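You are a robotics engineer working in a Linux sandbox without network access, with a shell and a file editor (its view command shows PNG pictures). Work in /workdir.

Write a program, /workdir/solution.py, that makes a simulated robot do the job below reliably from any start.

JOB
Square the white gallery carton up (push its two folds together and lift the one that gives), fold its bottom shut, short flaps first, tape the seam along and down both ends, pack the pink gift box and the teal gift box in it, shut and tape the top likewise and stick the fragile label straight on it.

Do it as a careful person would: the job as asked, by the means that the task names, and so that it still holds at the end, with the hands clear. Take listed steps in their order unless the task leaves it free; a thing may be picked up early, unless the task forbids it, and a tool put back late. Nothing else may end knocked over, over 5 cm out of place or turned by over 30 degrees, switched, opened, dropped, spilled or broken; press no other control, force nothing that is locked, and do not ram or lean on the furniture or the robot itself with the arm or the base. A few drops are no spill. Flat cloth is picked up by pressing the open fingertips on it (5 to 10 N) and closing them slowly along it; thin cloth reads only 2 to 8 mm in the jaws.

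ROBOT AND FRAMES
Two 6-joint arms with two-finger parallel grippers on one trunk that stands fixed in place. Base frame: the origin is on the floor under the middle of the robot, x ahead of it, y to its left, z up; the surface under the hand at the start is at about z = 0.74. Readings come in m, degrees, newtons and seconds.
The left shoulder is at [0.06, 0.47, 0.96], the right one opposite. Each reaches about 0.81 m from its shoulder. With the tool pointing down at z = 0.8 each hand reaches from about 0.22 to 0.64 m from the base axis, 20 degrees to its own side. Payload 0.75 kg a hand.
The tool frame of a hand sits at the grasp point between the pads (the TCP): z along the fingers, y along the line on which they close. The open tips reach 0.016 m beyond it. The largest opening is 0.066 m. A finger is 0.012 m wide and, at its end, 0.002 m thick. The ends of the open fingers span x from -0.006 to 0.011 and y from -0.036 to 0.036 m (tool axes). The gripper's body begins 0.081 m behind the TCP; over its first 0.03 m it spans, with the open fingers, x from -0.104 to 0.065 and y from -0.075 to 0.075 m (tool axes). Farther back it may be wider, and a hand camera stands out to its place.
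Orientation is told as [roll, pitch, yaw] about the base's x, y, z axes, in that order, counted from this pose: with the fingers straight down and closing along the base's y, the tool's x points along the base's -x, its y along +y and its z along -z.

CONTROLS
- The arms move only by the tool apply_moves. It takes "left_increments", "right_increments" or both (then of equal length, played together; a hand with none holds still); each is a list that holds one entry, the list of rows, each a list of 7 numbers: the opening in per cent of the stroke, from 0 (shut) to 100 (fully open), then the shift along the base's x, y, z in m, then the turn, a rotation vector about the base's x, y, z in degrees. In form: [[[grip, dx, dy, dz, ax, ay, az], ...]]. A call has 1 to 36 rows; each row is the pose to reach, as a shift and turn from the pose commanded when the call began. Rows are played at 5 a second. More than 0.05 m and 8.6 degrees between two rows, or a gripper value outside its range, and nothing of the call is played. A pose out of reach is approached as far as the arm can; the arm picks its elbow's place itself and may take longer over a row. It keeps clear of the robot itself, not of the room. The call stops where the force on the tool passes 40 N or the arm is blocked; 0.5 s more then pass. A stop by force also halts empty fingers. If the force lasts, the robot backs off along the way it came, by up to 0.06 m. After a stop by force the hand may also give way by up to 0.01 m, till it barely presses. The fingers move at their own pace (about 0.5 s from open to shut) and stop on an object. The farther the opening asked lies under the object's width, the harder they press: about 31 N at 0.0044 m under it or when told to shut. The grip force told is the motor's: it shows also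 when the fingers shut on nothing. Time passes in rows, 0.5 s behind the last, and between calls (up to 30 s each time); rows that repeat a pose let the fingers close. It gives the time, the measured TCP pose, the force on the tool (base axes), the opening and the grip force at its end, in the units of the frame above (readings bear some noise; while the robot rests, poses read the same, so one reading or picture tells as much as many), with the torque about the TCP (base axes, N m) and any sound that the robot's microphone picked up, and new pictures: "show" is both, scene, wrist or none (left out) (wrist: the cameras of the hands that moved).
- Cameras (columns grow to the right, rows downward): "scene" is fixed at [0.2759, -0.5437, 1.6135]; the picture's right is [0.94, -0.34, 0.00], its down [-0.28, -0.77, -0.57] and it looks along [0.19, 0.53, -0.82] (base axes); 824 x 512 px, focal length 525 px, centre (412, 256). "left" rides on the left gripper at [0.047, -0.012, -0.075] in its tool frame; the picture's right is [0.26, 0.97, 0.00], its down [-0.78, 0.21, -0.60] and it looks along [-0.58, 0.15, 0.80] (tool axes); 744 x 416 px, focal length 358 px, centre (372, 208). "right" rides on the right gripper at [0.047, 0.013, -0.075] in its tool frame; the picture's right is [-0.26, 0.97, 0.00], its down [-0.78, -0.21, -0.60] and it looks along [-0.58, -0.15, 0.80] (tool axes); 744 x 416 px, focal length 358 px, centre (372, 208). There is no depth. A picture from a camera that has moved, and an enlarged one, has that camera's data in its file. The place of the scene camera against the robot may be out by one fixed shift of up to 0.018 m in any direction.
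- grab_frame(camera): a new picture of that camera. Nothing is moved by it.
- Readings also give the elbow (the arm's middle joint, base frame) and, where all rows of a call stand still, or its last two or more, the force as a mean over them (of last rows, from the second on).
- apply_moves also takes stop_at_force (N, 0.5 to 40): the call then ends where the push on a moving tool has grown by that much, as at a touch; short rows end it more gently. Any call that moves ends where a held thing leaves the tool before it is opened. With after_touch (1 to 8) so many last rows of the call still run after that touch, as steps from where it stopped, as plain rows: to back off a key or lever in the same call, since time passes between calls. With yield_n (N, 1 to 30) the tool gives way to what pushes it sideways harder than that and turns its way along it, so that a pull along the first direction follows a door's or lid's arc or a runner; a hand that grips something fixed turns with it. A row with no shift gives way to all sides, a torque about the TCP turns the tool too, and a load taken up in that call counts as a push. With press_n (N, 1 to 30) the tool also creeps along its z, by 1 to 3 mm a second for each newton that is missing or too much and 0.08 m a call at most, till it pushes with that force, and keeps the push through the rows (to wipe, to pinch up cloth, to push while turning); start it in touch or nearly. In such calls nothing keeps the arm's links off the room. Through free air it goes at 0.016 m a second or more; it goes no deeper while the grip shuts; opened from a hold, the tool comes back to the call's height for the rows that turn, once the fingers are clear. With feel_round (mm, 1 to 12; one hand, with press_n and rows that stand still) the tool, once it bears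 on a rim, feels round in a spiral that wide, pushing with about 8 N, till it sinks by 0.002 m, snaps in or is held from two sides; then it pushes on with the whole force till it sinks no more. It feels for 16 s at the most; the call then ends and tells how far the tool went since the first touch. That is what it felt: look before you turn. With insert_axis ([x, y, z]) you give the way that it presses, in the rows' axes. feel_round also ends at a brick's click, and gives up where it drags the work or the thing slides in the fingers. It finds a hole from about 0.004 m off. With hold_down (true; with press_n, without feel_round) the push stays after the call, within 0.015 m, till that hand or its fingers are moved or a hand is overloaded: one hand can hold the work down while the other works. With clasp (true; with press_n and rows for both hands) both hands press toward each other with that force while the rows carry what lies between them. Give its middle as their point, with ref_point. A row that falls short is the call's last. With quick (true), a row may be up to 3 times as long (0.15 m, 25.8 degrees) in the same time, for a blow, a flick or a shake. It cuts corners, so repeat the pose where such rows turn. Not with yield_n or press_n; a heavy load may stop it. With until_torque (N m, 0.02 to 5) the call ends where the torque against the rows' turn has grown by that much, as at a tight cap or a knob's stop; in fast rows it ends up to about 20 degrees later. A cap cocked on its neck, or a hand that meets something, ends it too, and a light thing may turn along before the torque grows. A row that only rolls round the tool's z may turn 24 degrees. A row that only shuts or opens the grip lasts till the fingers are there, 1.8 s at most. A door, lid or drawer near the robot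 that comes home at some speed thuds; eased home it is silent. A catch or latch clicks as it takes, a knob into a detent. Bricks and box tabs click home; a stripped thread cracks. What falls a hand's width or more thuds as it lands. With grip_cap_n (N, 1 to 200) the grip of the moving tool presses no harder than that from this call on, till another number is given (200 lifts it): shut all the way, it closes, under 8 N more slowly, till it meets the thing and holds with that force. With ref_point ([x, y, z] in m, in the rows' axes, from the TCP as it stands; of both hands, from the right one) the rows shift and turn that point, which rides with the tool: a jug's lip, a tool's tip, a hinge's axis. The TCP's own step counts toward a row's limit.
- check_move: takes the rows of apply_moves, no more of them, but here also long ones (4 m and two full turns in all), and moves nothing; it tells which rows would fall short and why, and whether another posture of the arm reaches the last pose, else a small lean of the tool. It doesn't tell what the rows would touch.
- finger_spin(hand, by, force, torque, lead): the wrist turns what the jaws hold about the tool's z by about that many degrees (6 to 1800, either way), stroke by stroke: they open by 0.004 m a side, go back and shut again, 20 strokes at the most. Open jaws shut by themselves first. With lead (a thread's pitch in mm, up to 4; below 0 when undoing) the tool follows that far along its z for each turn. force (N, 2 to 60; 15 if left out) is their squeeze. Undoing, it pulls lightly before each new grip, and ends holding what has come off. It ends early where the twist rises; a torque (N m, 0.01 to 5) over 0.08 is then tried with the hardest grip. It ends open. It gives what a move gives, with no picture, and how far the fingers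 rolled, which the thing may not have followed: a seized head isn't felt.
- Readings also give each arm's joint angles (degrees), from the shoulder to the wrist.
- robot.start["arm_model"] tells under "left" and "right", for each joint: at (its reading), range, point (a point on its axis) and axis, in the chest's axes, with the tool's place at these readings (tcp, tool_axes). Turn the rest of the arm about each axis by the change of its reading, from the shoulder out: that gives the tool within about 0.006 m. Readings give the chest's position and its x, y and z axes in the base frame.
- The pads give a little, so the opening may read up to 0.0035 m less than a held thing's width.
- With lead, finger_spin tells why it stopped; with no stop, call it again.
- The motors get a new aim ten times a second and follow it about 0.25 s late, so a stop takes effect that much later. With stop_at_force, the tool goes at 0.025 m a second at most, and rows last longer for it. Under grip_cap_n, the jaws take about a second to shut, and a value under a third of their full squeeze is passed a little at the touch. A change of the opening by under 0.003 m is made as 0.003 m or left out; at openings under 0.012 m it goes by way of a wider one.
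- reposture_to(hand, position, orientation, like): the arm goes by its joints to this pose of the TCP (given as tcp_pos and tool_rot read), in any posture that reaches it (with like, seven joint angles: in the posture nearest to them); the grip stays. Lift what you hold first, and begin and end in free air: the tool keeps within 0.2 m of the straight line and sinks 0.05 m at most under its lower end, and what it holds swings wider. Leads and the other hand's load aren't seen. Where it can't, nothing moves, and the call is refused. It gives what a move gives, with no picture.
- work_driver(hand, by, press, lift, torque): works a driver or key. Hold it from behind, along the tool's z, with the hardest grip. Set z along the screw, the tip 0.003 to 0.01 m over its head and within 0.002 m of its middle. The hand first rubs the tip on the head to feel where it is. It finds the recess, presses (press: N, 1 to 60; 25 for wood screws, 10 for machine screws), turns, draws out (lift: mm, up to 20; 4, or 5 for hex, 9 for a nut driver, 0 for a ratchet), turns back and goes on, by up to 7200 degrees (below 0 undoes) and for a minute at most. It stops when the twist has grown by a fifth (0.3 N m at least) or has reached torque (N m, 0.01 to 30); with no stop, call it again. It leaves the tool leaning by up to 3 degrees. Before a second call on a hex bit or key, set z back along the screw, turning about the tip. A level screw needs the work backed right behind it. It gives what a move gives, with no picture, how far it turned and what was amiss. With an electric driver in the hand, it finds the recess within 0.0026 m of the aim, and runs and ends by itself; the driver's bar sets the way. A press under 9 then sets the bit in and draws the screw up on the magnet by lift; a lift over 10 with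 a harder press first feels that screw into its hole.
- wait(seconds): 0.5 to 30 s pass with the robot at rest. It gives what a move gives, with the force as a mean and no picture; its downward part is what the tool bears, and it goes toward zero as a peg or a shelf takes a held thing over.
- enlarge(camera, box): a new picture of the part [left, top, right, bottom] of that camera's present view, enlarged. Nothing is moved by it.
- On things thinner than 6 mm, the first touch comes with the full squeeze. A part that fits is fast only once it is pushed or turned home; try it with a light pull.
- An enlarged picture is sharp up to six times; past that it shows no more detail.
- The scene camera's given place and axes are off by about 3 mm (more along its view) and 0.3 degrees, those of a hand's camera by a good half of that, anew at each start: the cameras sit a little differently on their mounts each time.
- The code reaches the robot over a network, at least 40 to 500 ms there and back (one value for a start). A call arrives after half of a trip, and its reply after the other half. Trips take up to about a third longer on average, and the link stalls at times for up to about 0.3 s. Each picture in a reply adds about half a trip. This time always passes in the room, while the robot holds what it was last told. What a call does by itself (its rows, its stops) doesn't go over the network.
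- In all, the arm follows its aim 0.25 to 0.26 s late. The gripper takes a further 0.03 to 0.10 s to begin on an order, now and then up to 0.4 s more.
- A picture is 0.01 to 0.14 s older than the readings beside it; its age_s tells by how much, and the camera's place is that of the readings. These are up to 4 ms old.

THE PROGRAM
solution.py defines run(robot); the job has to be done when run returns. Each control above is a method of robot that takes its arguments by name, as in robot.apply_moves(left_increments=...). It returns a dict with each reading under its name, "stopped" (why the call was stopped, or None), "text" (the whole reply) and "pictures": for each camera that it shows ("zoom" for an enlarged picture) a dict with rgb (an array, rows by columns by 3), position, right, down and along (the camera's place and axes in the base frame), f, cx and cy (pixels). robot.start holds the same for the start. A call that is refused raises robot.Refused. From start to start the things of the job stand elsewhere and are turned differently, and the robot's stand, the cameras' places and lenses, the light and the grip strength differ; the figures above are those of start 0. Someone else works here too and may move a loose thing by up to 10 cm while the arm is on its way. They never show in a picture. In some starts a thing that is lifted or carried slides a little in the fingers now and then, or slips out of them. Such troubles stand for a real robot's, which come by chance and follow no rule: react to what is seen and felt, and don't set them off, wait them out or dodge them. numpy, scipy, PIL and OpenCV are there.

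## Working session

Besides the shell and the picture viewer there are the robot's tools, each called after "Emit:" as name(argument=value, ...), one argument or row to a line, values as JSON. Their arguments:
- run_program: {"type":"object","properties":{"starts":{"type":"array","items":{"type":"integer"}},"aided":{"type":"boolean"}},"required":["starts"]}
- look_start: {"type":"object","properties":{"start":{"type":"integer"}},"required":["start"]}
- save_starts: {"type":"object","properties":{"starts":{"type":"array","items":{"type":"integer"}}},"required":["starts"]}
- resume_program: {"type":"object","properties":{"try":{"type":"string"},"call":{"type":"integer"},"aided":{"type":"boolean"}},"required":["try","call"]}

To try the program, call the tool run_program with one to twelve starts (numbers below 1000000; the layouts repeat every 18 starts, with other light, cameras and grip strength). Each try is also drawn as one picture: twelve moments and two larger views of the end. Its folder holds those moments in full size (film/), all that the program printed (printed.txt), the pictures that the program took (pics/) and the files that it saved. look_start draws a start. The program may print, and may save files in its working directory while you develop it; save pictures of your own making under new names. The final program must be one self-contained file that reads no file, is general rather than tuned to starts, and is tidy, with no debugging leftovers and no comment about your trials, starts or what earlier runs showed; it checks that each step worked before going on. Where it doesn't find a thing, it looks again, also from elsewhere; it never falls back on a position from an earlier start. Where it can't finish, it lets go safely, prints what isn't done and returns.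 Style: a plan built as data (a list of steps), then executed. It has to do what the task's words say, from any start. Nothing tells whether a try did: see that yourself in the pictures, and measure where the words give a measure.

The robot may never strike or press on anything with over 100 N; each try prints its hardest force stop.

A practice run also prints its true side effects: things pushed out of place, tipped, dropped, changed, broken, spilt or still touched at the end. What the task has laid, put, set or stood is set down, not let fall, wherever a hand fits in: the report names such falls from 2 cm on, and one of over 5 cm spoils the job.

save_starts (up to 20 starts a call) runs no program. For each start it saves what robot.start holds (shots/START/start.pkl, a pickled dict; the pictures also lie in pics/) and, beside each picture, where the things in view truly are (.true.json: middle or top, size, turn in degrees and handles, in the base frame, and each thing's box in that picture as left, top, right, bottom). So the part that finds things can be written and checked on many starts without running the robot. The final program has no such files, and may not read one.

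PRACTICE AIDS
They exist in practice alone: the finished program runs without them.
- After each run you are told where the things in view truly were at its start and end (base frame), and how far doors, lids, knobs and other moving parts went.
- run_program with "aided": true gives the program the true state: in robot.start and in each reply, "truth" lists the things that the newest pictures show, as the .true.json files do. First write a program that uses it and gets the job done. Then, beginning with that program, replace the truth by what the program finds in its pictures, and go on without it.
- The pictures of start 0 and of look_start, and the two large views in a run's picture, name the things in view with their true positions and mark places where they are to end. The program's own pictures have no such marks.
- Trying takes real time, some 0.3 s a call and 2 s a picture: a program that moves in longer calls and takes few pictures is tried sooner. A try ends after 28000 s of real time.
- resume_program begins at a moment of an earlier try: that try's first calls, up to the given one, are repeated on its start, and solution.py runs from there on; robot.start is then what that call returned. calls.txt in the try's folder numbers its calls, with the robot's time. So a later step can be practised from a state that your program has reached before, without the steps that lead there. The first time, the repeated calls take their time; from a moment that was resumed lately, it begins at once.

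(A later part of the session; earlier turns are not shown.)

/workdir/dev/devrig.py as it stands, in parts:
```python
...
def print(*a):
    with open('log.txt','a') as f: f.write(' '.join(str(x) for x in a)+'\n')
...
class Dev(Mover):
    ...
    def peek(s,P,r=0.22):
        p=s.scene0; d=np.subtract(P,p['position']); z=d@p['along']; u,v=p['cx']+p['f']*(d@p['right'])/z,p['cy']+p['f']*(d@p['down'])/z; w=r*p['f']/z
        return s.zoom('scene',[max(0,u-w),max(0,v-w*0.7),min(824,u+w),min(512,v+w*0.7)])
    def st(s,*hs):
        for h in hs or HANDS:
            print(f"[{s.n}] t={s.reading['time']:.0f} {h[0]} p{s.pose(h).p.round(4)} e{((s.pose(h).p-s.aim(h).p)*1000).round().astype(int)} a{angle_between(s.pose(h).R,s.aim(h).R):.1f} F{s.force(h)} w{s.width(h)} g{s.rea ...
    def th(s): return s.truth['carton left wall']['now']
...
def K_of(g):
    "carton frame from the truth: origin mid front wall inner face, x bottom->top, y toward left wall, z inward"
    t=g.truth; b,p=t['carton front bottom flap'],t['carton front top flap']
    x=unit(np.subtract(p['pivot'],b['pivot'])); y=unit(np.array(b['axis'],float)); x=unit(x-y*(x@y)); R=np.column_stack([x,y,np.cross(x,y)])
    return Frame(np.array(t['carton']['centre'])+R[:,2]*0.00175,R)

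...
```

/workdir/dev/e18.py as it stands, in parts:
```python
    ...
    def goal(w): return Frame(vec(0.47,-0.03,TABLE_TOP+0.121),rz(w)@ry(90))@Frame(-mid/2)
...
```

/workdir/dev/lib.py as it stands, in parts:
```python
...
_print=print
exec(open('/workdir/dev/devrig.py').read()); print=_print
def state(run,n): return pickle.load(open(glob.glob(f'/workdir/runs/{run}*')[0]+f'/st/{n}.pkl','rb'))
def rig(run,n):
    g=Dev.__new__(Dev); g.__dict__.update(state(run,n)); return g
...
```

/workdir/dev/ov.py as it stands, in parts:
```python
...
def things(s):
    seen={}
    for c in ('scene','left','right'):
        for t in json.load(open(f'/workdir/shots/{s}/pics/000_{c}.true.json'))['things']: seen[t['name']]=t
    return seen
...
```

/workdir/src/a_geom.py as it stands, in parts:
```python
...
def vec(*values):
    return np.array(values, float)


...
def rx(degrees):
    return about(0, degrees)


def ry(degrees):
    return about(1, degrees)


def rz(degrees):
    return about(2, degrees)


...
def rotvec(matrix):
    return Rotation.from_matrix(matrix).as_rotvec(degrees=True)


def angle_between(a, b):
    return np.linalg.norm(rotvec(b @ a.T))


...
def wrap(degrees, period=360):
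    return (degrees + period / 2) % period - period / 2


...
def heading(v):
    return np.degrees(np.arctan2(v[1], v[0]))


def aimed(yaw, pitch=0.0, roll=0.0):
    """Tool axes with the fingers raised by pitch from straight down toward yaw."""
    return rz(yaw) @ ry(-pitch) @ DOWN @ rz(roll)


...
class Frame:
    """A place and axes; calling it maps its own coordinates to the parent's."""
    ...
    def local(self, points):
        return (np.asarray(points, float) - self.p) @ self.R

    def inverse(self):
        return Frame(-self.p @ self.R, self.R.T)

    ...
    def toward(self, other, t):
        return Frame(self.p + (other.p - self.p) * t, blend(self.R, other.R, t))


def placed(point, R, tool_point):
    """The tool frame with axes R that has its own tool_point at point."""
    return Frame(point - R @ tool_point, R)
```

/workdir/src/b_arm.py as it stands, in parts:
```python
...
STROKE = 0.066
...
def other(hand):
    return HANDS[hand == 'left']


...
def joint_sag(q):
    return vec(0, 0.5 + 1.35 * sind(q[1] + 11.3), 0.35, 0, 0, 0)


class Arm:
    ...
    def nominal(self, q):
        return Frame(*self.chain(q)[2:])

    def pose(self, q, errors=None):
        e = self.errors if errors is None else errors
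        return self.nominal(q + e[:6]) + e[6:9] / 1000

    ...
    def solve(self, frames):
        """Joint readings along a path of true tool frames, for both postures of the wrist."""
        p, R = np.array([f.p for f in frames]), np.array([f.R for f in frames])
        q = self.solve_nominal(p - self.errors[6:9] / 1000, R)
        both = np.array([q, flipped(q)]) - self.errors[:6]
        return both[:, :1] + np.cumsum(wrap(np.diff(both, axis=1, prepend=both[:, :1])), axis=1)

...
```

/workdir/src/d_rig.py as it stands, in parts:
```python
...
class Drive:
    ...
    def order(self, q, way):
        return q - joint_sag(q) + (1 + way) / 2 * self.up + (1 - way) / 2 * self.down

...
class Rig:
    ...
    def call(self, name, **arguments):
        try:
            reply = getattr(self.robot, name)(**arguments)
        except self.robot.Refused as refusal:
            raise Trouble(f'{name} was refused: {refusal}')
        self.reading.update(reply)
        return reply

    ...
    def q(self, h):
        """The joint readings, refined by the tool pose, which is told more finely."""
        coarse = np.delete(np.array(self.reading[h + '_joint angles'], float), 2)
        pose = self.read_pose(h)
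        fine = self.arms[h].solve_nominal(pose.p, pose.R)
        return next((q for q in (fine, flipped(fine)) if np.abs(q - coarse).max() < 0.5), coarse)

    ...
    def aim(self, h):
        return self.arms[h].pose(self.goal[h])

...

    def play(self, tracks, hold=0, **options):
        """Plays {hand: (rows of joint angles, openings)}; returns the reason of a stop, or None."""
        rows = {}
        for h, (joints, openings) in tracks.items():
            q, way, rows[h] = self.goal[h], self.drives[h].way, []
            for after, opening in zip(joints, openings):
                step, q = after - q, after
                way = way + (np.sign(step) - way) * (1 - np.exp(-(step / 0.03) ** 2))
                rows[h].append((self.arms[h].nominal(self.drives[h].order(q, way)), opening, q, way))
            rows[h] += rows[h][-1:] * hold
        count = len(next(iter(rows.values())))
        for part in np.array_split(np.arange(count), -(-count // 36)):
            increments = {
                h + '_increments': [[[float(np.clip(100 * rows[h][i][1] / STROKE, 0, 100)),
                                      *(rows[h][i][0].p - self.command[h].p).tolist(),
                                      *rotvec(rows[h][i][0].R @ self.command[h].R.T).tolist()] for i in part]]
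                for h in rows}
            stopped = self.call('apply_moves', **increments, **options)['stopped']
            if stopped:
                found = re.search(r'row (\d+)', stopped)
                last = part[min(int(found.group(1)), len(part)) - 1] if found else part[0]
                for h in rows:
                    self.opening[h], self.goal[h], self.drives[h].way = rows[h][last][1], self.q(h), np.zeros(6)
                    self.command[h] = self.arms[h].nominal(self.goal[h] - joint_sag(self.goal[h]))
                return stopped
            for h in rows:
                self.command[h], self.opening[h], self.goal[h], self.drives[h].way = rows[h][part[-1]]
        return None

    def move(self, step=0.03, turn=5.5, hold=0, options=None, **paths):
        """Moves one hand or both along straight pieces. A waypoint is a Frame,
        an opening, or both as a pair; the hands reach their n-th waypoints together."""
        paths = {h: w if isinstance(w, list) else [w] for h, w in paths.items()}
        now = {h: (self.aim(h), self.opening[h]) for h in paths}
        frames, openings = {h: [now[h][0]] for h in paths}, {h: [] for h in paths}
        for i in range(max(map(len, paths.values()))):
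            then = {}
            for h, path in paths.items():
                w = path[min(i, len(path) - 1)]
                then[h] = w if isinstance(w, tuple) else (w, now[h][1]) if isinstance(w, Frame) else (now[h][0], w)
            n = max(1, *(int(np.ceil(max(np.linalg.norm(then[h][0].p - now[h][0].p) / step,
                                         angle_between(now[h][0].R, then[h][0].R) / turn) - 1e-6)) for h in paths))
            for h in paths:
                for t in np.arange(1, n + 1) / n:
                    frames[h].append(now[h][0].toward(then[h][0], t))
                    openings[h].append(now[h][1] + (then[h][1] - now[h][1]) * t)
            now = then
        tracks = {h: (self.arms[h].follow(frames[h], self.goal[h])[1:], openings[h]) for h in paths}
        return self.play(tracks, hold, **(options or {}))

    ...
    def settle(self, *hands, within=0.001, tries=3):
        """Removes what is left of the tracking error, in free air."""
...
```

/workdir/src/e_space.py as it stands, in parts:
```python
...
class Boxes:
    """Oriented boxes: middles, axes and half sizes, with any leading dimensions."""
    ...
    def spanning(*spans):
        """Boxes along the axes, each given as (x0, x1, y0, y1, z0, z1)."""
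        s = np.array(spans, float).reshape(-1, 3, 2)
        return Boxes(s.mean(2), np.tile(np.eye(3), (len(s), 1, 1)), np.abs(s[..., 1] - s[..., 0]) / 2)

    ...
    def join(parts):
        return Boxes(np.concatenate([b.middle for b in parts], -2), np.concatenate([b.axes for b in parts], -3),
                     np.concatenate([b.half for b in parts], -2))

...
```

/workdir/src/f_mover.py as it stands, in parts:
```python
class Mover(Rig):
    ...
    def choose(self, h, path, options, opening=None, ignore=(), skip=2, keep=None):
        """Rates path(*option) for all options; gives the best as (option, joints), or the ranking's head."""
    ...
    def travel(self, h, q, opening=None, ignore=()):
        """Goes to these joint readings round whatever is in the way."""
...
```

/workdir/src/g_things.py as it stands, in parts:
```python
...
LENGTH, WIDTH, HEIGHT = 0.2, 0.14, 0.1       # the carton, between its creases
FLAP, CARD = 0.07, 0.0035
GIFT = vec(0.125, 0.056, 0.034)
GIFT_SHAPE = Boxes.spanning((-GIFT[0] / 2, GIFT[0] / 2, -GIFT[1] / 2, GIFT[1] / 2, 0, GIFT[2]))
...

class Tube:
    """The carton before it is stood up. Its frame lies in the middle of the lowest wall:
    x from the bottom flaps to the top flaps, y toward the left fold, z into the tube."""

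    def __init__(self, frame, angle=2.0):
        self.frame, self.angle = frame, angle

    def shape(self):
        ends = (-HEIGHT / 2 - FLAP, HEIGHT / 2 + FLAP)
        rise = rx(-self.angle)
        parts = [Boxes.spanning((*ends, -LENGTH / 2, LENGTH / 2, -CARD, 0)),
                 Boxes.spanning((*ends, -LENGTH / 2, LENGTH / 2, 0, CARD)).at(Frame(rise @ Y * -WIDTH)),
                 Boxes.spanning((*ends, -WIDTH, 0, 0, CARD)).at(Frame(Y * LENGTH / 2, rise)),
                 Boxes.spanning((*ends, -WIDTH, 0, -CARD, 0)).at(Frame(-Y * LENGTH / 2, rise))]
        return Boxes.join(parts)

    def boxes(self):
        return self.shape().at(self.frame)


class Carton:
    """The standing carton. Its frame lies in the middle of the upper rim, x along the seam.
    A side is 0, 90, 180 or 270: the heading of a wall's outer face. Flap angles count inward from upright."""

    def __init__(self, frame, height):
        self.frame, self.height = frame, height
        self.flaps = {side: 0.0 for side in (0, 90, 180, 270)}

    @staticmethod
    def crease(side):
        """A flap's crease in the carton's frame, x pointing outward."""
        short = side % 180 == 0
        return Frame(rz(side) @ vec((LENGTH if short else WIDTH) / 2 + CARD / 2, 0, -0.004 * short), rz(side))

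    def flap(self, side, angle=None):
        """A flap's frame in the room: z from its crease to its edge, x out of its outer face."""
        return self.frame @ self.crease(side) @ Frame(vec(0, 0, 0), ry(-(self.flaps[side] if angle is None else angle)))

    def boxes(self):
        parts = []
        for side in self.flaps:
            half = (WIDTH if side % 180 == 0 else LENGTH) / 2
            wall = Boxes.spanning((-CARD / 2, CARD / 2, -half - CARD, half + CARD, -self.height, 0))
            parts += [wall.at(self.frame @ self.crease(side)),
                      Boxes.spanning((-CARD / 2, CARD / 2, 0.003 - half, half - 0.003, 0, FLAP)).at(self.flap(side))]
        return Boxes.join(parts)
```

```bash
cd /workdir; python3 - <<'E'
s=open('src/d_rig.py').read()
old=s[s.index("    def play(self"):s.index("    def move(self")]
new='''    def orders(self, tracks):
        """Rows of {hand: (ordered pose, opening, joint angles, way)}, each short enough to be played."""
        last = {h: (self.command[h], self.opening[h], self.goal[h], self.drives[h].way) for h in tracks}
        rows = []
        for i in range(len(next(iter(tracks.values()))[0])):
            row = {}
            for h, (joints, openings) in tracks.items():
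                step, way = joints[i] - last[h][2], last[h][3]
                way = way + (np.sign(step) - way) * (1 - np.exp(-(step / 0.03) ** 2))
                row[h] = self.arms[h].nominal(self.drives[h].order(joints[i], way)), openings[i], joints[i], way
            n = 1 + int(max(max(np.linalg.norm(row[h][0].p - last[h][0].p) / 0.049,
                                angle_between(row[h][0].R, last[h][0].R) / 8.4) for h in row))
            rows += [{h: (last[h][0].toward(row[h][0], k / n), *row[h][1:]) for h in row} for k in range(1, n + 1)]
            last = row
        return rows

    def play(self, tracks, hold=0, **options):
        """Plays {hand: (rows of joint angles, openings)}; returns the reason of a stop, or None."""
        rows = self.orders(tracks)
        rows += rows[-1:] * hold
        for part in np.array_split(np.array(rows), -(-len(rows) // 36)):
            increments = {h + '_increments': [[[float(np.clip(100 * row[h][1] / STROKE, 0, 100)),
                                                *(row[h][0].p - self.command[h].p).tolist(),
                                                *rotvec(row[h][0].R @ self.command[h].R.T).tolist()] for row in part]]
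                          for h in tracks}
            stopped = self.call('apply_moves', **increments, **options)['stopped']
            if stopped:
                found = re.search(r'row (\\d+)', stopped)
                last = part[min(int(found.group(1)), len(part)) - 1] if found else part[0]
                for h in tracks:
                    self.opening[h], self.goal[h], self.drives[h].way = last[h][1], self.q(h), np.zeros(6)
                    self.command[h] = self.arms[h].nominal(self.goal[h] - joint_sag(self.goal[h]))
                return stopped
            for h in tracks:
                self.command[h], self.opening[h], self.goal[h], self.drives[h].way = part[-1][h]
        return None

'''
open('src/d_rig.py','w').write(s.replace(old,new))
E
dev/mk dev/e18.py 032 24 | cut -c1-200
```

```text
dry ok
```

Emit:
resume_program(
  try="032_start6",
  call=24,
  aided=true,
)

```text
start 6: the program ran to its end; ended at 130 s after 20 calls; force stops 0; side effects: none; picture: runs/037_start6/film.png
truly, at the start (base frame, m): white gallery carton middle [0.47, -0.02, 0.742], turned -90.0 degrees; pink gift box middle [0.379, 0.22, 0.757], turned -93.0 degrees; white gallery carton inside top [0.425, -0.02, 0.813], turned -90.0 degrees; teal gift box middle [0.473, 0.229, 0.757], turned -105.0 degrees; fragile label middle [0.585, 0.26, 0.815], turned -93.0 degrees; white gallery carton front bottom flap middle [0.384, -0.02, 0.742], turned to 0.0 degrees (shut 90.0, open 0.0); white gallery carton left bottom flap middle [0.388, 0.01, 0.748], turned to 0.0 degrees (shut 90.0, open 0.0); white gallery carton back bottom flap middle [0.384, -0.16, 0.751], turned to 0.0 degrees (shut 90.0, open 0.0); label feeder middle [0.611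, 0.259, 0.777], turned -93.0 degrees; white gallery carton right bottom flap middle [0.388, -0.19, 0.744], turned to -0.0 degrees (shut 90.0, open 0.0); white gallery carton left wall middle [0.47, 0.01, 0.748], turned to 2.0 degrees (shut 90.0, open 0.0); white gallery carton back wall middle [0.47, -0.16, 0.751], turned to 178.0 degrees (shut 90.0, open 0.0); white gallery carton right wall middle [0.47, -0.19, 0.744], turned to 2.0 degrees (shut 90.0, open 0.0); white gallery carton left top flap middle [0.552, 0.01, 0.748], turned to 0.0 degrees (shut 90.0, open 0.0); white gallery carton front top flap middle [0.556, -0.02, 0.742], turned to 0.0 degrees (shut 90.0, open 0.0); white gallery carton back top flap middle [0.556, -0.16, 0.751], turned to 0.0 degrees (shut 90.0, open 0.0)
truly, at the end (base frame, m): white gallery carton middle [0.492, 0.035, 0.861], turned 180.0 degrees; pink gift box middle [0.379, 0.22, 0.757], turned -93.0 degrees; white gallery carton inside top [0.492, -0.036, 0.906], turned 180.0 degrees; teal gift box middle [0.473, 0.229, 0.757], turned -105.0 degrees; fragile label middle [0.585, 0.26, 0.815], turned -93.0 degrees; white gallery carton back bottom flap middle [0.463, -0.106, 0.948], turned to -0.8 degrees (shut 90.0, open 0.0); white gallery carton right bottom flap middle [0.376, -0.034, 0.944], turned to 0.2 degrees (shut 90.0, open 0.0); white gallery carton left bottom flap middle [0.579, -0.036, 0.944], turned to 0.0 degrees (shut 90.0, open 0.0); white gallery carton front bottom flap middle [0.492, 0.035, 0.948], turned to 0.0 degrees (shut 90.0, open 0.0); white gallery carton back wall middle [0.463, -0.105, 0.861], turned to 101.8 degrees (shut 90.0, open 0.0); white gallery carton right wall middle [0.375, -0.035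, 0.861], turned to 78.2 degrees (shut 90.0, open 0.0); white gallery carton left wall middle [0.579, -0.036, 0.861], turned to 78.2 degrees (shut 90.0, open 0.0); white gallery carton back top flap middle [0.463, -0.105, 0.775], turned to 0.0 degrees (shut 90.0, open 0.0); white gallery carton right top flap middle [0.376, -0.034, 0.779], turned to -0.0 degrees (shut 90.0, open 0.0); white gallery carton left top flap middle [0.579, -0.036, 0.779], turned to 0.0 degrees (shut 90.0, open 0.0); white gallery carton front top flap middle [0.492, 0.035, 0.775], turned to 1.1 degrees (shut 90.0, open 0.0)
truly, parts that move: white gallery carton front bottom flap turns from 90 (shut) to 0 (open) degrees: 0 at the start, -0.2 to 0 on the way, 0 at the end; white gallery carton left bottom flap turns from 90 (shut) to 0 (open) degrees: 0 at the start, 0 to 0 on the way, 0 at the end; white gallery carton back bottom flap turns from 90 (shut) to 0 (open) degrees: 0 at the start, -0.8 to 0 on the way, -0.8 at the end; white gallery carton right bottom flap turns from 90 (shut) to 0 (open) degrees: -0 at the start, -0 to 5.6 on the way, 0.2 at the end; white gallery carton left wall turns from 90 (shut) to 0 (open) degrees: 2 at the start, 2 to 135 on the way, 78.2 at the end; white gallery carton back wall turns from 90 (shut) to 0 (open) degrees: 178 at the start, 45 to 178 on the way, 101.8 at the end; white gallery carton right wall turns from 90 (shut) to 0 (open) degrees: 2 at the start, 2 to 135 on the way, 78.2 at the end; white gallery carton left top flap turns from 90 (shut) to 0 (open) degrees: 0 at the start, 0 to 0 on the way, 0 at the end
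```

```bash
cd /workdir; dev/see 3 3 0.7 | grep -v '^ \[ ' | cut -c1-200
```

```text
[26] [0.495, 0.011, 0.742] -86.0 0 th 84.5 bot L0 R0 F-0 B-1 top L0 R-0 F0 B0
15 1 -90 [[  76.   41.  111. -122.   75. -115.]
[35] t=112 r p[ 0.4406 -0.0047  0.8834] e[ 0  1 -1] a0.3 F[ 3.2  8.7 -7.7] w0.04 g0.1
[35] [0.495, 0.011, 0.742] -86.0 0 th 84.5 bot L0 R0 F-0 B-1 top L0 R-0 F0 B0
[36] t=114 r p[ 0.4412 -0.005   0.8848] e[0 1 0] a0.2 F[ 3.4  8.2 -1.5] w0.0027 g19.9
[36] [0.494, 0.011, 0.742] -86.0 0 th 84.5 bot L0 R0 F0 B-1 top L0 R-0 F0 B0
[38] t=116 r p[ 0.4416 -0.0071  0.9776] e[ 1 -1 -7] a0.7 F[-1.5 -1.6 -7.5] w0.0027 g20.1
[38] [0.495, 0.007, 0.835] -87.0 1 th 84.4 bot L0 R0 F0 B-1 top L0 R-0 F0 B0
[39] t=124 r p[ 0.4632 -0.1023  0.9725] e[ 0 -1 -4] a1.1 F[-1.9 -0.6 -6.5] w0.0027 g20.2
[39] [0.489, 0.036, 0.913] -180.0 88 th 78.3 bot L0 R0 F0 B-1 top L0 R-0 F1 B0
[41] t=126 r p[ 0.464  -0.1039  0.9173] e[ 1 -3 -1] a1.0 F[1.  1.8 5.2] w0.0027 g20.4
[41] [0.492, 0.036, 0.861] 180.0 90 th 78.2 bot L0 R0 F0 B-1 top L0 R-0 F1 B0
[43] [0.492, 0.035, 0.861] 180.0 90 th 78.2 bot L0 R0 F0 B-1 top L0 R-0 F1 B0
[0.492   0.03325 0.861  ] [[ 0.  1.  0.]
 [-1.  0.  0.]] [0.4767092  0.03967773 0.861     ]
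end call 44
```

View /workdir/pics/m.png

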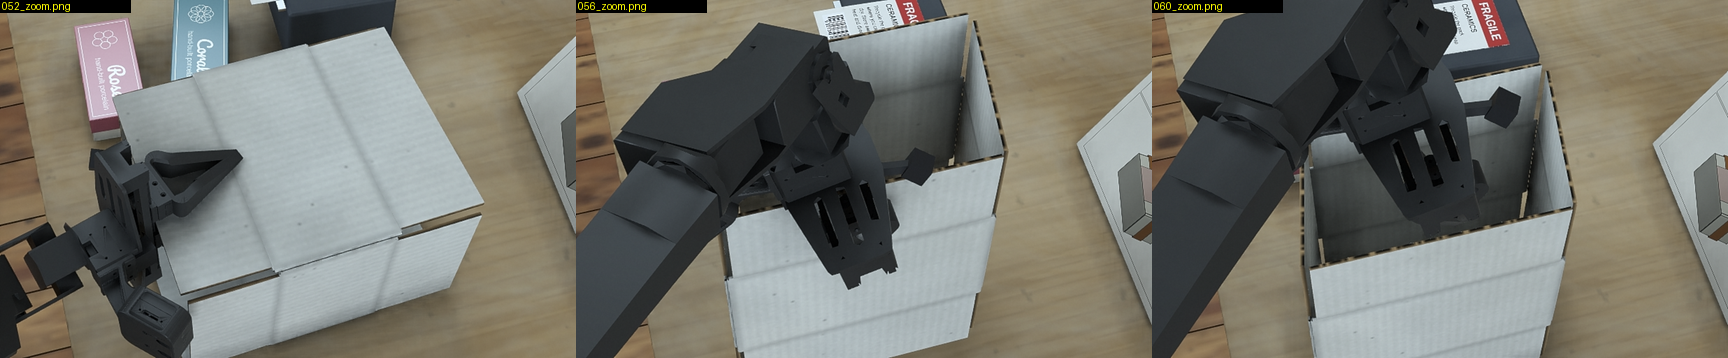

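```bash
cd /workdir
python3 - <<'E'
s=open('src/g_things.py').read()
i=s.index("class Tube:"); j=s.index("class Carton:")
tube=s[i:j]
s=s[:i]+'''class Carton:
    """The carton. Its frame lies in its middle, x along the seams, z toward the flaps in work.
    A wall is named by the heading of its outer face, a flap by its wall and its end (1 upper, -1 lower).
    Skew is how far the short walls are turned from square; flap angles count inward from straight."""

    def __init__(self, frame, skew=0.0, flaps=None):
        self.frame, self.skew = frame, skew
        self.flaps = dict(flaps or {(side, end): 0.0 for side in SIDES for end in (1, -1)})

    def wall(self, side):
        """A wall's frame: x out of its face, z toward the upper flaps."""
        if side in SHORT:
            R, middle = rz(side + self.skew), rz(side) @ X * LENGTH / 2
        else:
            R, middle = rz(side), rz(side + self.skew) @ X * WIDTH / 2
        return self.frame @ Frame(middle + R @ X * CARD / 2, R)

    def flap(self, side, end=1, angle=None):
        """A flap's frame: x out of its face, z from its crease to its edge."""
        angle = self.flaps[side, end] if angle is None else angle
        return self.wall(side) @ Frame(Z * end * CREASE[side], rx(90 - 90 * end) @ ry(-angle))

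    def boxes(self):
        parts = []
        for side in SIDES:
            half = (WIDTH if side in SHORT else LENGTH) / 2
            parts.append(Boxes.spanning((-CARD / 2, CARD / 2, -half, half, -CREASE[side], CREASE[side])).at(self.wall(side)))
            flap = Boxes.spanning((-CARD / 2, CARD / 2, INSET - half, half - INSET, 0, FLAP))
            parts += [flap.at(self.flap(side, end)) for end in (1, -1)]
        return Boxes.join(parts)
'''
s=s.replace("FLAP, CARD = 0.07, 0.0035\n","FLAP, CARD, INSET = 0.07, 0.0035, 0.003\nSHORT, LONG, SIDES = (0, 180), (90, 270), (0, 90, 180, 270)\nCREASE = {0: 0.047, 90: 0.051, 180: 0.047, 270: 0.051}    # from the middle of each wall\n")
open('src/g_things.py','w').write(s+'\n\n')
d=open('dev/devrig.py').read()
d+=tube+'''
def true_carton(g,up='bottom',near=None):
    "Carton from the truth, z toward the flaps named up; x heading nearest to near"
    t=g.truth; K=K_of(g); th=g.th(); mid=K(rx(-th)@Y*-WIDTH/2)
    z=K.R[:,0]*(-1 if up=='bottom' else 1); x=K.R[:,1]
    if near is not None and x@rz(near)@X<0: x=-x
    R=np.column_stack([x,np.cross(z,x),z]); C=Carton(Frame(mid,R))
    e=(K.R@rx(-th)@-Y)@R; C.skew=wrap(heading(e)-90,180)
    C.names={}
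    for w in ('left','right','front','back'):
        d={'left':K.R[:,1],'right':-K.R[:,1],'front':-K.R[:,2],'back':K.R[:,2]}[w]@R; side=int(round(heading(d)/90)*90)%360; C.names[side]=w
        for e in ('bottom','top'): C.flaps[side,1 if e==up else -1]=t[f'carton {w} {e} flap']['now']
    g.things['carton']=C
    return C
def cc(g,tag='',up='bottom',near=135):
    C=true_carton(g,up,near); F=C.frame
    print(f'[{g.n}]{tag}',F.p.round(4),f'psi {heading(F.R[:,0]):.1f} tilt {np.degrees(np.arccos(F.R[2,2])):.1f} skew {C.skew:.1f} up',[round(C.flaps[s,1]) for s in SIDES],'low',[round(C.flaps[s,-1]) for s in SIDES])
    return C
'''
open('dev/devrig.py','w').write(d)
E
cat > dev/e19.py <<'E'
def experiment(g):
    C=cc(g,near=180)
    T=g.aim('right')-Z*0.12
    g.move(right=T,step=0.015); g.move(right=0.0,hold=3)
    H=C.frame.inverse()@T; goal=Frame(vec(0.43,-0.08,C.frame.p[2]),rz(120))
    g.move(right=[T+Z*0.012,goal@H+Z*0.012],step=0.015,turn=4); g.move(right=goal@H+Z*0.002,step=0.005); g.move(right=0.03,hold=2); g.move(right=goal@H+Z*0.12); C=cc(g,'moved')
    who={'right':0,'left':180}; r=0.032
    def at(h,a,out=0.0,r=r):
        side=who[h]; F=C.flap(side,1,a); W=C.wall(side)
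        R=W.R@aimed(180,np.interp(a,[0,90,135],[25,20,15]))
        return placed(F(CARD/2+out,0,r),R,vec(np.interp(a,[60,120],[0.0005,0.010]),0,0.017))
    def path(h): return [at(h,0,0.02)+Z*0.06,at(h,0,0.008)]+[at(h,a) for a in range(0,136,15)]
    for h in ('right','left'):
        def folding(): return path(h)
        _,q=g.choose(h,folding,[()],0.05,ignore=('carton',other(h))); print(q[[0,-1]].round()); g.travel(h,q[0],0.05)
    g.move(**{h:at(h,0,0.008) for h in who},step=0.015); g.settle('left','right'); cc(g); g.peek(C.frame.p+Z*0.1)
    a0=0
    for top in (60,95,120,140):
        g.move(**{h:[at(h,a) for a in np.r_[np.arange(a0,top,8),top]] for h in who},step=0.006,hold=2); cc(g,f'held {top}'); g.st()
        if top>100: g.peek(C.frame.p+Z*0.1)
        a0=max(0,top-65); g.move(**{h:[at(h,a) for a in np.arange(top,a0,-8)] for h in who},step=0.006,hold=2); cc(g,'free')
E
V=v dev/mk dev/e19.py 037 44 | cut -c1-200 | head
```

```text
dry ok
[44] [ 0.4777 -0.0353  0.861 ] psi -180.0 tilt 0.0 skew -11.8 up [0, -1, 0, 0] low [0, 0, 0, 1]
[50]moved [ 0.4777 -0.0353  0.861 ] psi -180.0 tilt 0.0 skew -11.8 up [0, -1, 0, 0] low [0, 0, 0, 1]
[[ 67.  30.  58. -27.  86.  78.]
 [ 57.  39.  62. -17.  74.  71.]]
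TROUBLE the left hand has no posture for folding [15]
end call 51
```

```bash
cd /workdir; python3 - <<'E'
d=open('dev/devrig.py').read()
d=d.replace('''    t=g.truth; K=K_of(g); th=g.th(); mid''','''    if type(g.robot).__name__=='R' and isinstance(g.things.get('carton'),Carton): return g.things['carton']
    t=g.truth; K=K_of(g); th=g.th(); mid''')
open('dev/devrig.py','w').write(d)
s=open('dev/e19.py').read()
s=s.replace("g.move(right=goal@H+Z*0.12); C=","g.move(right=goal@H+Z*0.12); C.frame=goal; C=")
s=s.replace("[25,20,15]))","[25,20,15]),180)").replace("[0.0005,0.010]","[0.010,0.0005]")
open('dev/e19.py','w').write(s)
E
V=v dev/mk dev/e19.py 037 44 | cut -c1-200 | head -8
```

```text
dry ok
[44] [ 0.4777 -0.0353  0.861 ] psi -180.0 tilt 0.0 skew -11.8 up [0, -1, 0, 0] low [0, 0, 0, 1]
[50]moved [ 0.43  -0.08   0.861] psi 120.0 tilt 0.0 skew -11.8 up [0, -1, 0, 0] low [0, 0, 0, 1]
TROUBLE the right hand has no posture for folding [15]
end call 50
```

```bash
cd /workdir; cat > /tmp/t.py <<'E'
exec(open('dev/lib.py').read())
g=rig('037',44)
for psi in (120,135,150):
  for c in ((0.43,-0.08),(0.40,-0.08)):
    C=Carton(Frame(vec(*c,0.861),rz(psi)))
    for h,side in (('right',180),('left',0)):
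        def at(a,out=0.0,r=0.032):
            F=C.flap(side,1,a); W=C.wall(side)
            R=W.R@aimed(180,np.interp(a,[0,90,135],[25,20,15]),180)
            return placed(F(CARD/2+out,0,r),R,vec(np.interp(a,[60,120],[0.01,0.0005]),0,0.017))
        print(psi,c,h,g.arms[h].solve([at(0,0.008),at(135)])[0].round().tolist())
E
python3 /tmp/t.py
```

```text
120 (0.43, -0.08) right [[24.0, 35.0, 62.0, 22.0, 86.0, 81.0], [33.0, 36.0, 68.0, 13.0, 76.0, 88.0]]
120 (0.43, -0.08) left [[52.0, 21.0, 86.0, 7.0, 49.0, 171.0], [53.0, 39.0, 63.0, 5.0, 64.0, 173.0]]
120 (0.4, -0.08) right [[26.0, 29.0, 73.0, 23.0, 82.0, 80.0], [35.0, 31.0, 77.0, 13.0, 72.0, 89.0]]
120 (0.4, -0.08) left [[56.0, 18.0, 91.0, 5.0, 47.0, 175.0], [56.0, 35.0, 70.0, 4.0, 61.0, 176.0]]
135 (0.43, -0.08) right [[26.0, 53.0, 29.0, 22.0, 106.0, 74.0], [33.0, 45.0, 52.0, 12.0, 87.0, 76.0]]
135 (0.43, -0.08) left [[59.0, 22.0, 85.0, -5.0, 51.0, -161.0], [57.0, 39.0, 62.0, -0.0, 65.0, -166.0]]
135 (0.4, -0.08) right [[27.0, 42.0, 49.0, 21.0, 97.0, 72.0], [35.0, 38.0, 64.0, 12.0, 81.0, 76.0]]
135 (0.4, -0.08) left [[63.0, 19.0, 89.0, -7.0, 50.0, -157.0], [60.0, 36.0, 68.0, -1.0, 63.0, -163.0]]
150 (0.43, -0.08) right [[28.0, nan, nan, nan, nan, nan], [34.0, nan, nan, nan, nan, nan]]
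150 (0.43, -0.08) left [[66.0, 26.0, 77.0, -14.0, 58.0, -137.0], [61.0, 43.0, 56.0, -5.0, 70.0, -147.0]]
150 (0.4, -0.08) right [[29.0, nan, nan, nan, nan, nan], [36.0, nan, nan, nan, nan, nan]]
150 (0.4, -0.08) left [[69.0, 24.0, 81.0, -15.0, 58.0, -133.0], [63.0, 39.0, 62.0, -6.0, 67.0, -143.0]]
```

```bash
cd /workdir; python3 - <<'E'
s=open('dev/e19.py').read()
s=s.replace("who={'right':0,'left':180}; r=0.032","who={'right':180,'left':0}; r=0.032; roll={'right':180,'left':155}; op={'right':0.05,'left':0.0}")
s=s.replace("[25,20,15]),180)","[25,20,15]),roll[h])").replace("[()],0.05,","[()],op[h],").replace("q[0],0.05)","q[0],op[h])")
open('dev/e19.py','w').write(s)
E
V=v dev/mk dev/e19.py 037 44 | cut -c1-200 | head -8
```

```text
dry ok
[44] [ 0.4777 -0.0353  0.861 ] psi -180.0 tilt 0.0 skew -11.8 up [0, -1, 0, 0] low [0, 0, 0, 1]
[50]moved [ 0.43  -0.08   0.861] psi 120.0 tilt 0.0 skew -11.8 up [0, -1, 0, 0] low [0, 0, 0, 1]
[[23. 29. 62. 22. 88. 93.]
 [33. 35. 70. 13. 72. 99.]]
[[  50.   17.   80. -166.  -59.   -0.]
 [  53.   39.   62. -171.  -64.    5.]]
[57] [ 0.43  -0.08   0.861] psi 120.0 tilt 0.0 skew -11.8 up [0, -1, 0, 0] low [0, 0, 0, 1]
```

Emit:
resume_program(
  try="037_start6",
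  call=44,
  aided=true,
)

```text
start 6: the program ran to its end; ended at 191 s after 24 calls; force stops 0; side effects: pk carton left bottom is still touched; pk carton back bottom is still touched; pk carton right bottom is still touched; pk carton front bottom is still touched; picture: runs/038_start6/film.png
truly, at the start (base frame, m): white gallery carton middle [0.47, -0.02, 0.742], turned -90.0 degrees; pink gift box middle [0.379, 0.22, 0.757], turned -93.0 degrees; white gallery carton inside top [0.425, -0.02, 0.813], turned -90.0 degrees; teal gift box middle [0.473, 0.229, 0.757], turned -105.0 degrees; fragile label middle [0.585, 0.26, 0.815], turned -93.0 degrees; white gallery carton front bottom flap middle [0.384, -0.02, 0.742], turned to 0.0 degrees (shut 90.0, open 0.0); white gallery carton left bottom flap middle [0.388, 0.01, 0.748], turned to 0.0 degrees (shut 90.0, open 0.0); white gallery carton back bottom flap middle [0.384, -0.16, 0.751], turned to 0.0 degrees (shut 90.0, open 0.0); label feeder middle [0.611, 0.259, 0.777], turned -93.0 degrees; white gallery carton right bottom flap middle [0.388, -0.19, 0.744], turned to -0.0 degrees (shut 90.0, open 0.0); white gallery carton left wall middle [0.47, 0.01, 0.748], turned to 2.0 degrees (shut 90.0, open 0.0); white gallery carton back wall middle [0.47, -0.16, 0.751], turned to 178.0 degrees (shut 90.0, open 0.0); white gallery carton right wall middle [0.47, -0.19, 0.744], turned to 2.0 degrees (shut 90.0, open 0.0); white gallery carton left top flap middle [0.552, 0.01, 0.748], turned to 0.0 degrees (shut 90.0, open 0.0); white gallery carton front top flap middle [0.556, -0.02, 0.742], turned to 0.0 degrees (shut 90.0, open 0.0); white gallery carton back top flap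 middle [0.556, -0.16, 0.751], turned to 0.0 degrees (shut 90.0, open 0.0)
truly, at the end (base frame, m): white gallery carton middle [0.473, -0.053, 0.866], turned 164.0 degrees; pink gift box middle [0.379, 0.22, 0.757], turned -93.0 degrees; white gallery carton inside top [0.454, -0.122, 0.91], turned 164.0 degrees; teal gift box middle [0.473, 0.229, 0.757], turned -105.0 degrees; fragile label middle [0.585, 0.26, 0.815], turned -93.0 degrees; white gallery carton left bottom flap middle [0.509, -0.119, 0.948], turned to -0.2 degrees (shut 90.0, open 0.0); white gallery carton left wall middle [0.508, -0.118, 0.865], turned to 45.0 degrees (shut 90.0, open 0.0); white gallery carton right bottom flap middle [0.316, -0.062, 0.95], turned to 1.2 degrees (shut 90.0, open 0.0); white gallery carton right wall middle [0.314, -0.06, 0.868], turned to 45.0 degrees (shut 90.0, open 0.0); white gallery carton front bottom flap middle [0.474, -0.054, 0.953], turned to 0.9 degrees (shut 90.0, open 0.0); white gallery carton back bottom flap middle [0.351, -0.126, 0.953], turned to 0.4 degrees (shut 90.0, open 0.0); white gallery carton back wall middle [0.35, -0.125, 0.867], turned to 135.0 degrees (shut 90.0, open 0.0); white gallery carton left top flap middle [0.508, -0.117, 0.783], turned to -0.0 degrees (shut 90.0, open 0.0); white gallery carton right top flap middle [0.313, -0.059, 0.786], turned to 0.0 degrees (shut 90.0, open 0.0); white gallery carton front top flap middle [0.472, -0.052, 0.78], turned to 1.1 degrees (shut 90.0, open 0.0); white gallery carton back top flap middle [0.349, -0.125, 0.781], turned to -1.3 degrees (shut 90.0, open 0.0)
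truly, parts that move: white gallery carton front bottom flap turns from 90 (shut) to 0 (open) degrees: 0 at the start, 0 to 0.9 on the way, 0.9 at the end; white gallery carton left bottom flap turns from 90 (shut) to 0 (open) degrees: 0 at the start, -0.2 to 1.6 on the way, -0.2 at the end; white gallery carton back bottom flap turns from 90 (shut) to 0 (open) degrees: 0 at the start, -1.7 to 0.4 on the way, 0.4 at the end; white gallery carton right bottom flap turns from 90 (shut) to 0 (open) degrees: -0 at the start, -0 to 3.9 on the way, 1.2 at the end; white gallery carton left wall turns from 90 (shut) to 0 (open) degrees: 2 at the start, 2 to 84.6 on the way, 45 at the end; white gallery carton back wall turns from 90 (shut) to 0 (open) degrees: 178 at the start, 95.4 to 178 on the way, 135 at the end; white gallery carton right wall turns from 90 (shut) to 0 (open) degrees: 2 at the start, 2 to 84.6 on the way, 45 at the end; white gallery carton left top flap turns from 90 (shut) to 0 (open) degrees: 0 at the start, 0 to 0 on the way, -0 at the end
```

```bash
cd /workdir; dev/see 3 3 0.7 | grep -v '^ \[ ' | cut -c1-200
```

```text
[44] [ 0.4777 -0.0353  0.861 ] psi -180.0 tilt 0.0 skew -11.8 up [0, -1, 0, 0] low [0, 0, 0, 1]
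[50]moved [ 0.4311 -0.0821  0.861 ] psi 120.7 tilt 0.0 skew -12.2 up [0, -1, 0, 0] low [0, -1, 0, 1]
[[23. 29. 61. 22. 89. 92.]
 [33. 35. 70. 13. 73. 99.]]
[[  50.   18.   79. -167.  -59.    1.]
[57] [ 0.4311 -0.0821  0.861 ] psi 120.7 tilt 0.0 skew -12.2 up [0, -1, 0, 0] low [0, -1, 0, 1]
[59]held 60 [ 0.4263 -0.087   0.861 ] psi 155.2 tilt 0.0 skew -41.3 up [2, -1, 2, 0] low [0, 0, 0, 1]
[59] t=168 l p[ 0.3793 -0.006   0.9371] e[ 0  1 -1] a0.6 F[-8.7 13.8 -2.2] w0.0 g15.8
[59] t=168 r p[ 0.4808 -0.1614  0.9371] e[ 2 -2 -1] a0.2 F[ 0.4 -2.6  3.5] w0.0496 g0.0
[60]free [ 0.4273 -0.0963  0.8643] psi 151.9 tilt 1.7 skew -26.3 up [2, -1, 1, 0] low [0, 0, 0, 1]
[61]held 95 [ 0.4209 -0.0877  0.861 ] psi 161.4 tilt 0.0 skew -48.7 up [4, -1, 1, 0] low [0, -1, 0, 0]
[61] t=174 l p[ 0.3857 -0.015   0.9254] e[1 1 4] a0.7 F[-8.5 14.6  1. ] w0.0 g15.9
[61] t=174 r p[ 0.4787 -0.1522  0.9249] e[ 3 -3  3] a0.9 F[-0.2 -4.1 11.2] w0.0497 g0.2
[62]free [ 0.4173 -0.0935  0.8673] psi 158.8 tilt 4.2 skew -32.0 up [2, -1, 1, 0] low [0, -1, 0, 0]
[63]held 120 [ 0.4157 -0.0902  0.8606] psi 163.7 tilt 0.5 skew -51.5 up [3, -1, 0, 0] low [0, -4, 0, 0]
[63] t=180 l p[ 0.3872 -0.0161  0.912 ] e[1 0 2] a0.4 F[-6.6 10.   1.8] w0.0 g15.7
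[63] t=180 r p[ 0.4786 -0.1479  0.9221] e[ 3  0 12] a1.6 F[-0.3 -4.4 17. ] w0.0499 g0.8
[65]free [ 0.4129 -0.091   0.8639] psi 162.5 tilt 2.1 skew -39.3 up [1, 0, 0, 0] low [0, -1, 0, 0]
[66]held 140 [ 0.416  -0.0889  0.862 ] psi 163.7 tilt 0.0 skew -50.9 up [2, 0, 0, 1] low [0, -5, 0, 2]
[66] t=187 l p[ 0.3844 -0.0097  0.8988] e[ 0  1 -2] a0.4 F[ 10.  -13.3  -0.8] w0.0 g15.7
[66] t=187 r p[ 0.4785 -0.147   0.9224] e[ 1  7 22] a2.9 F[ 6.8  3.9 25. ] w0.0502 g0.5
[68]free [ 0.4115 -0.0889  0.8661] psi 164.3 tilt 0.7 skew -45.0 up [1, 0, 0, 1] low [0, -1, 0, 1]
end call 68
```

View /workdir/pics/m.png

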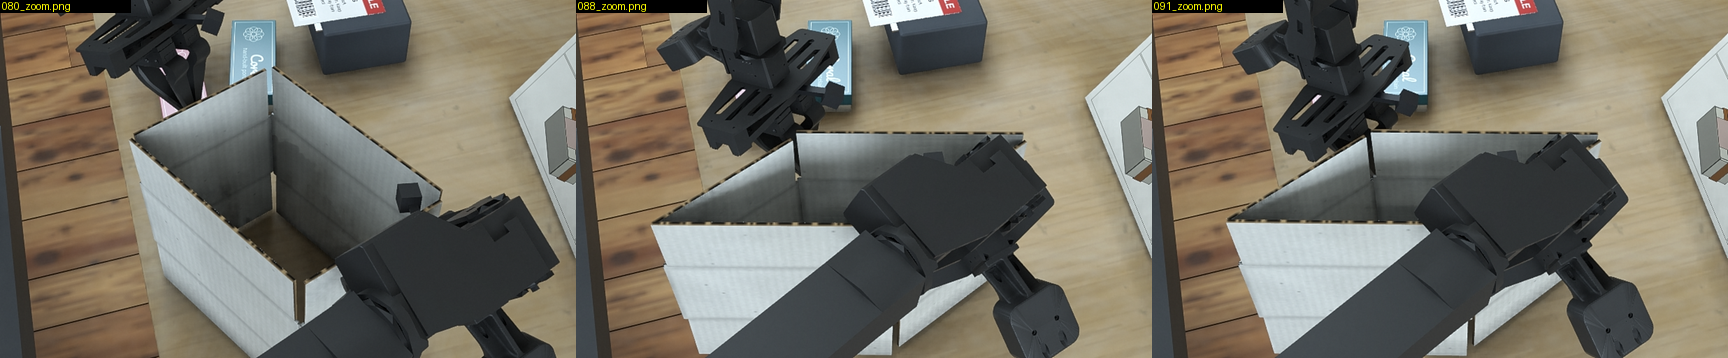

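```bash
cd /workdir
cat > dev/e20.py <<'E'
def experiment(g):
    C=cc(g)
    who={'right':180,'left':0}; roll={'right':180,'left':155}
    def at(h,d,r=0.06):
        side=who[h]; W=C.wall(side); inward=-C.frame.R@rz(side)@X
        return placed(W(CARD/2,0,0.047+r)+inward*d,W.R@aimed(180,25,roll[h]),vec(0.010,0,0.017))
    g.move(right=(at('right',-0.01),0.0),left=at('left',-0.01),step=0.01); g.settle('left','right')
    for d in (-0.002,0.003,0.008,0.014,0.02,0.028,0.036):
        r=np.sqrt(0.06**2-max(d,0)**2)
        g.move(**{h:at(h,d,r) for h in who},step=0.003); C2=cc(g,f'd {d}')
        print('   ',[(C2.flap(who[h]).local(g.pose(h)(vec(0.01,0,0.017)))*1000).round(1) for h in who])
        if d in(0.008,0.036): g.peek(C.frame.p+Z*0.1,0.18)
E
dev/mk dev/e20.py 038 57 | cut -c1-200 | head -8
```

```text
dry ok
```

Emit:
resume_program(
  try="038_start6",
  call=57,
  aided=true,
)

```text
start 6: the program ran to its end; ended at 177 s after 12 calls; force stops 0; side effects: pk carton left bottom is still touched; pk carton right bottom is still touched; picture: runs/039_start6/film.png
truly, at the start (base frame, m): white gallery carton middle [0.47, -0.02, 0.742], turned -90.0 degrees; pink gift box middle [0.379, 0.22, 0.757], turned -93.0 degrees; white gallery carton inside top [0.425, -0.02, 0.813], turned -90.0 degrees; teal gift box middle [0.473, 0.229, 0.757], turned -105.0 degrees; fragile label middle [0.585, 0.26, 0.815], turned -93.0 degrees; white gallery carton front bottom flap middle [0.384, -0.02, 0.742], turned to 0.0 degrees (shut 90.0, open 0.0); white gallery carton left bottom flap middle [0.388, 0.01, 0.748], turned to 0.0 degrees (shut 90.0, open 0.0); white gallery carton back bottom flap middle [0.384, -0.16, 0.751],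 turned to 0.0 degrees (shut 90.0, open 0.0); label feeder middle [0.611, 0.259, 0.777], turned -93.0 degrees; white gallery carton right bottom flap middle [0.388, -0.19, 0.744], turned to -0.0 degrees (shut 90.0, open 0.0); white gallery carton left wall middle [0.47, 0.01, 0.748], turned to 2.0 degrees (shut 90.0, open 0.0); white gallery carton back wall middle [0.47, -0.16, 0.751], turned to 178.0 degrees (shut 90.0, open 0.0); white gallery carton right wall middle [0.47, -0.19, 0.744], turned to 2.0 degrees (shut 90.0, open 0.0); white gallery carton left top flap middle [0.552, 0.01, 0.748], turned to 0.0 degrees (shut 90.0, open 0.0); white gallery carton front top flap middle [0.556, -0.02, 0.742], turned to 0.0 degrees (shut 90.0, open 0.0); white gallery carton back top flap middle [0.556, -0.16, 0.751], turned to 0.0 degrees (shut 90.0, open 0.0)
truly, at the end (base frame, m): white gallery carton middle [0.49, -0.056, 0.861], turned 158.0 degrees; pink gift box middle [0.379, 0.22, 0.757], turned -93.0 degrees; white gallery carton inside top [0.463, -0.123, 0.906], turned 158.0 degrees; teal gift box middle [0.473, 0.229, 0.757], turned -105.0 degrees; fragile label middle [0.585, 0.26, 0.815], turned -93.0 degrees; white gallery carton left bottom flap middle [0.517, -0.121, 0.944], turned to 3.3 degrees (shut 90.0, open 0.0); white gallery carton right bottom flap middle [0.332, -0.048, 0.944], turned to 3.7 degrees (shut 90.0, open 0.0); white gallery carton front bottom flap middle [0.49, -0.056, 0.948], turned to -0.6 degrees (shut 90.0, open 0.0); white gallery carton back bottom flap middle [0.359, -0.113, 0.948], turned to -1.0 degrees (shut 90.0, open 0.0); white gallery carton left wall middle [0.518, -0.123, 0.861], turned to 44.0 degrees (shut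 90.0, open 0.0); white gallery carton right wall middle [0.33, -0.045, 0.861], turned to 44.0 degrees (shut 90.0, open 0.0); white gallery carton back wall middle [0.359, -0.113, 0.861], turned to 136.0 degrees (shut 90.0, open 0.0); white gallery carton left top flap middle [0.518, -0.123, 0.779], turned to 0.0 degrees (shut 90.0, open 0.0); white gallery carton right top flap middle [0.331, -0.045, 0.779], turned to -0.0 degrees (shut 90.0, open 0.0); white gallery carton front top flap middle [0.489, -0.056, 0.775], turned to 0.8 degrees (shut 90.0, open 0.0); white gallery carton back top flap middle [0.359, -0.113, 0.775], turned to -0.7 degrees (shut 90.0, open 0.0)
truly, parts that move: white gallery carton front bottom flap turns from 90 (shut) to 0 (open) degrees: 0 at the start, -0.6 to 0 on the way, -0.6 at the end; white gallery carton left bottom flap turns from 90 (shut) to 0 (open) degrees: 0 at the start, 0 to 4 on the way, 3.3 at the end; white gallery carton back bottom flap turns from 90 (shut) to 0 (open) degrees: 0 at the start, -1.7 to 0 on the way, -1 at the end; white gallery carton right bottom flap turns from 90 (shut) to 0 (open) degrees: -0 at the start, -0 to 4.2 on the way, 3.7 at the end; white gallery carton left wall turns from 90 (shut) to 0 (open) degrees: 2 at the start, 2 to 78.2 on the way, 44 at the end; white gallery carton back wall turns from 90 (shut) to 0 (open) degrees: 178 at the start, 101.8 to 178 on the way, 136 at the end; white gallery carton right wall turns from 90 (shut) to 0 (open) degrees: 2 at the start, 2 to 78.2 on the way, 44 at the end; white gallery carton left top flap turns from 90 (shut) to 0 (open) degrees: 0 at the start, 0 to 0 on the way, 0 at the end
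```

```bash
cd /workdir; dev/see 2 2 0.9 | grep -v '^ \[ ' | cut -c1-200
```

```text
[57] [ 0.4311 -0.0821  0.861 ] psi 120.7 tilt 0.0 skew -12.2 up [0, -1, 0, 0] low [0, -1, 0, 1]
[61]d -0.002 [ 0.4311 -0.0821  0.861 ] psi 120.7 tilt 0.0 skew -12.2 up [0, -1, 0, 0] low [0, -1, 0, 1]
    [array([ 2.7,  1.1, 58.2]), array([ 4.9,  0.5, 58.7])]
[62]d 0.003 [ 0.4311 -0.0821  0.861 ] psi 120.7 tilt 0.0 skew -12.2 up [2, -1, 1, 0] low [0, -1, 0, 1]
    [array([ 0.6, -0.2, 57.9]), array([ 1.2, -0.4, 58.6])]
[63]d 0.008 [ 0.4248 -0.0855  0.861 ] psi 126.9 tilt 0.0 skew -14.7 up [4, -1, 4, 0] low [0, -1, 0, 1]
    [array([ 0.9, -4. , 58. ]), array([  0.9, -19.1,  58.9])]
[65]d 0.014 [ 0.4186 -0.0882  0.861 ] psi 137.4 tilt 0.0 skew -23.9 up [4, -1, 4, 0] low [0, -1, 0, 1]
    [array([  0.8, -16.2,  56.9]), array([  1.5, -44.1,  57.4])]
[66]d 0.02 [ 0.4222 -0.0869  0.861 ] psi 143.9 tilt 0.0 skew -31.7 up [4, -1, 4, 0] low [0, -1, 0, 1]
    [array([  0.5, -30.9,  54.2]), array([  1.7, -51.8,  55.9])]
[67]d 0.028 [ 0.425  -0.0852  0.861 ] psi 151.4 tilt 0.0 skew -39.9 up [4, -1, 4, 0] low [0, -1, 0, 1]
    [array([  0.1, -45.5,  52.8]), array([  1.7, -60.4,  53. ])]
[68]d 0.036 [ 0.4247 -0.0844  0.861 ] psi 158.3 tilt 0.0 skew -45.8 up [4, -1, 3, -1] low [0, -1, 0, 1]
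    [array([  0.3, -55.6,  47.2]), array([ -0.8, -70. ,  48.8])]
end call 69
```

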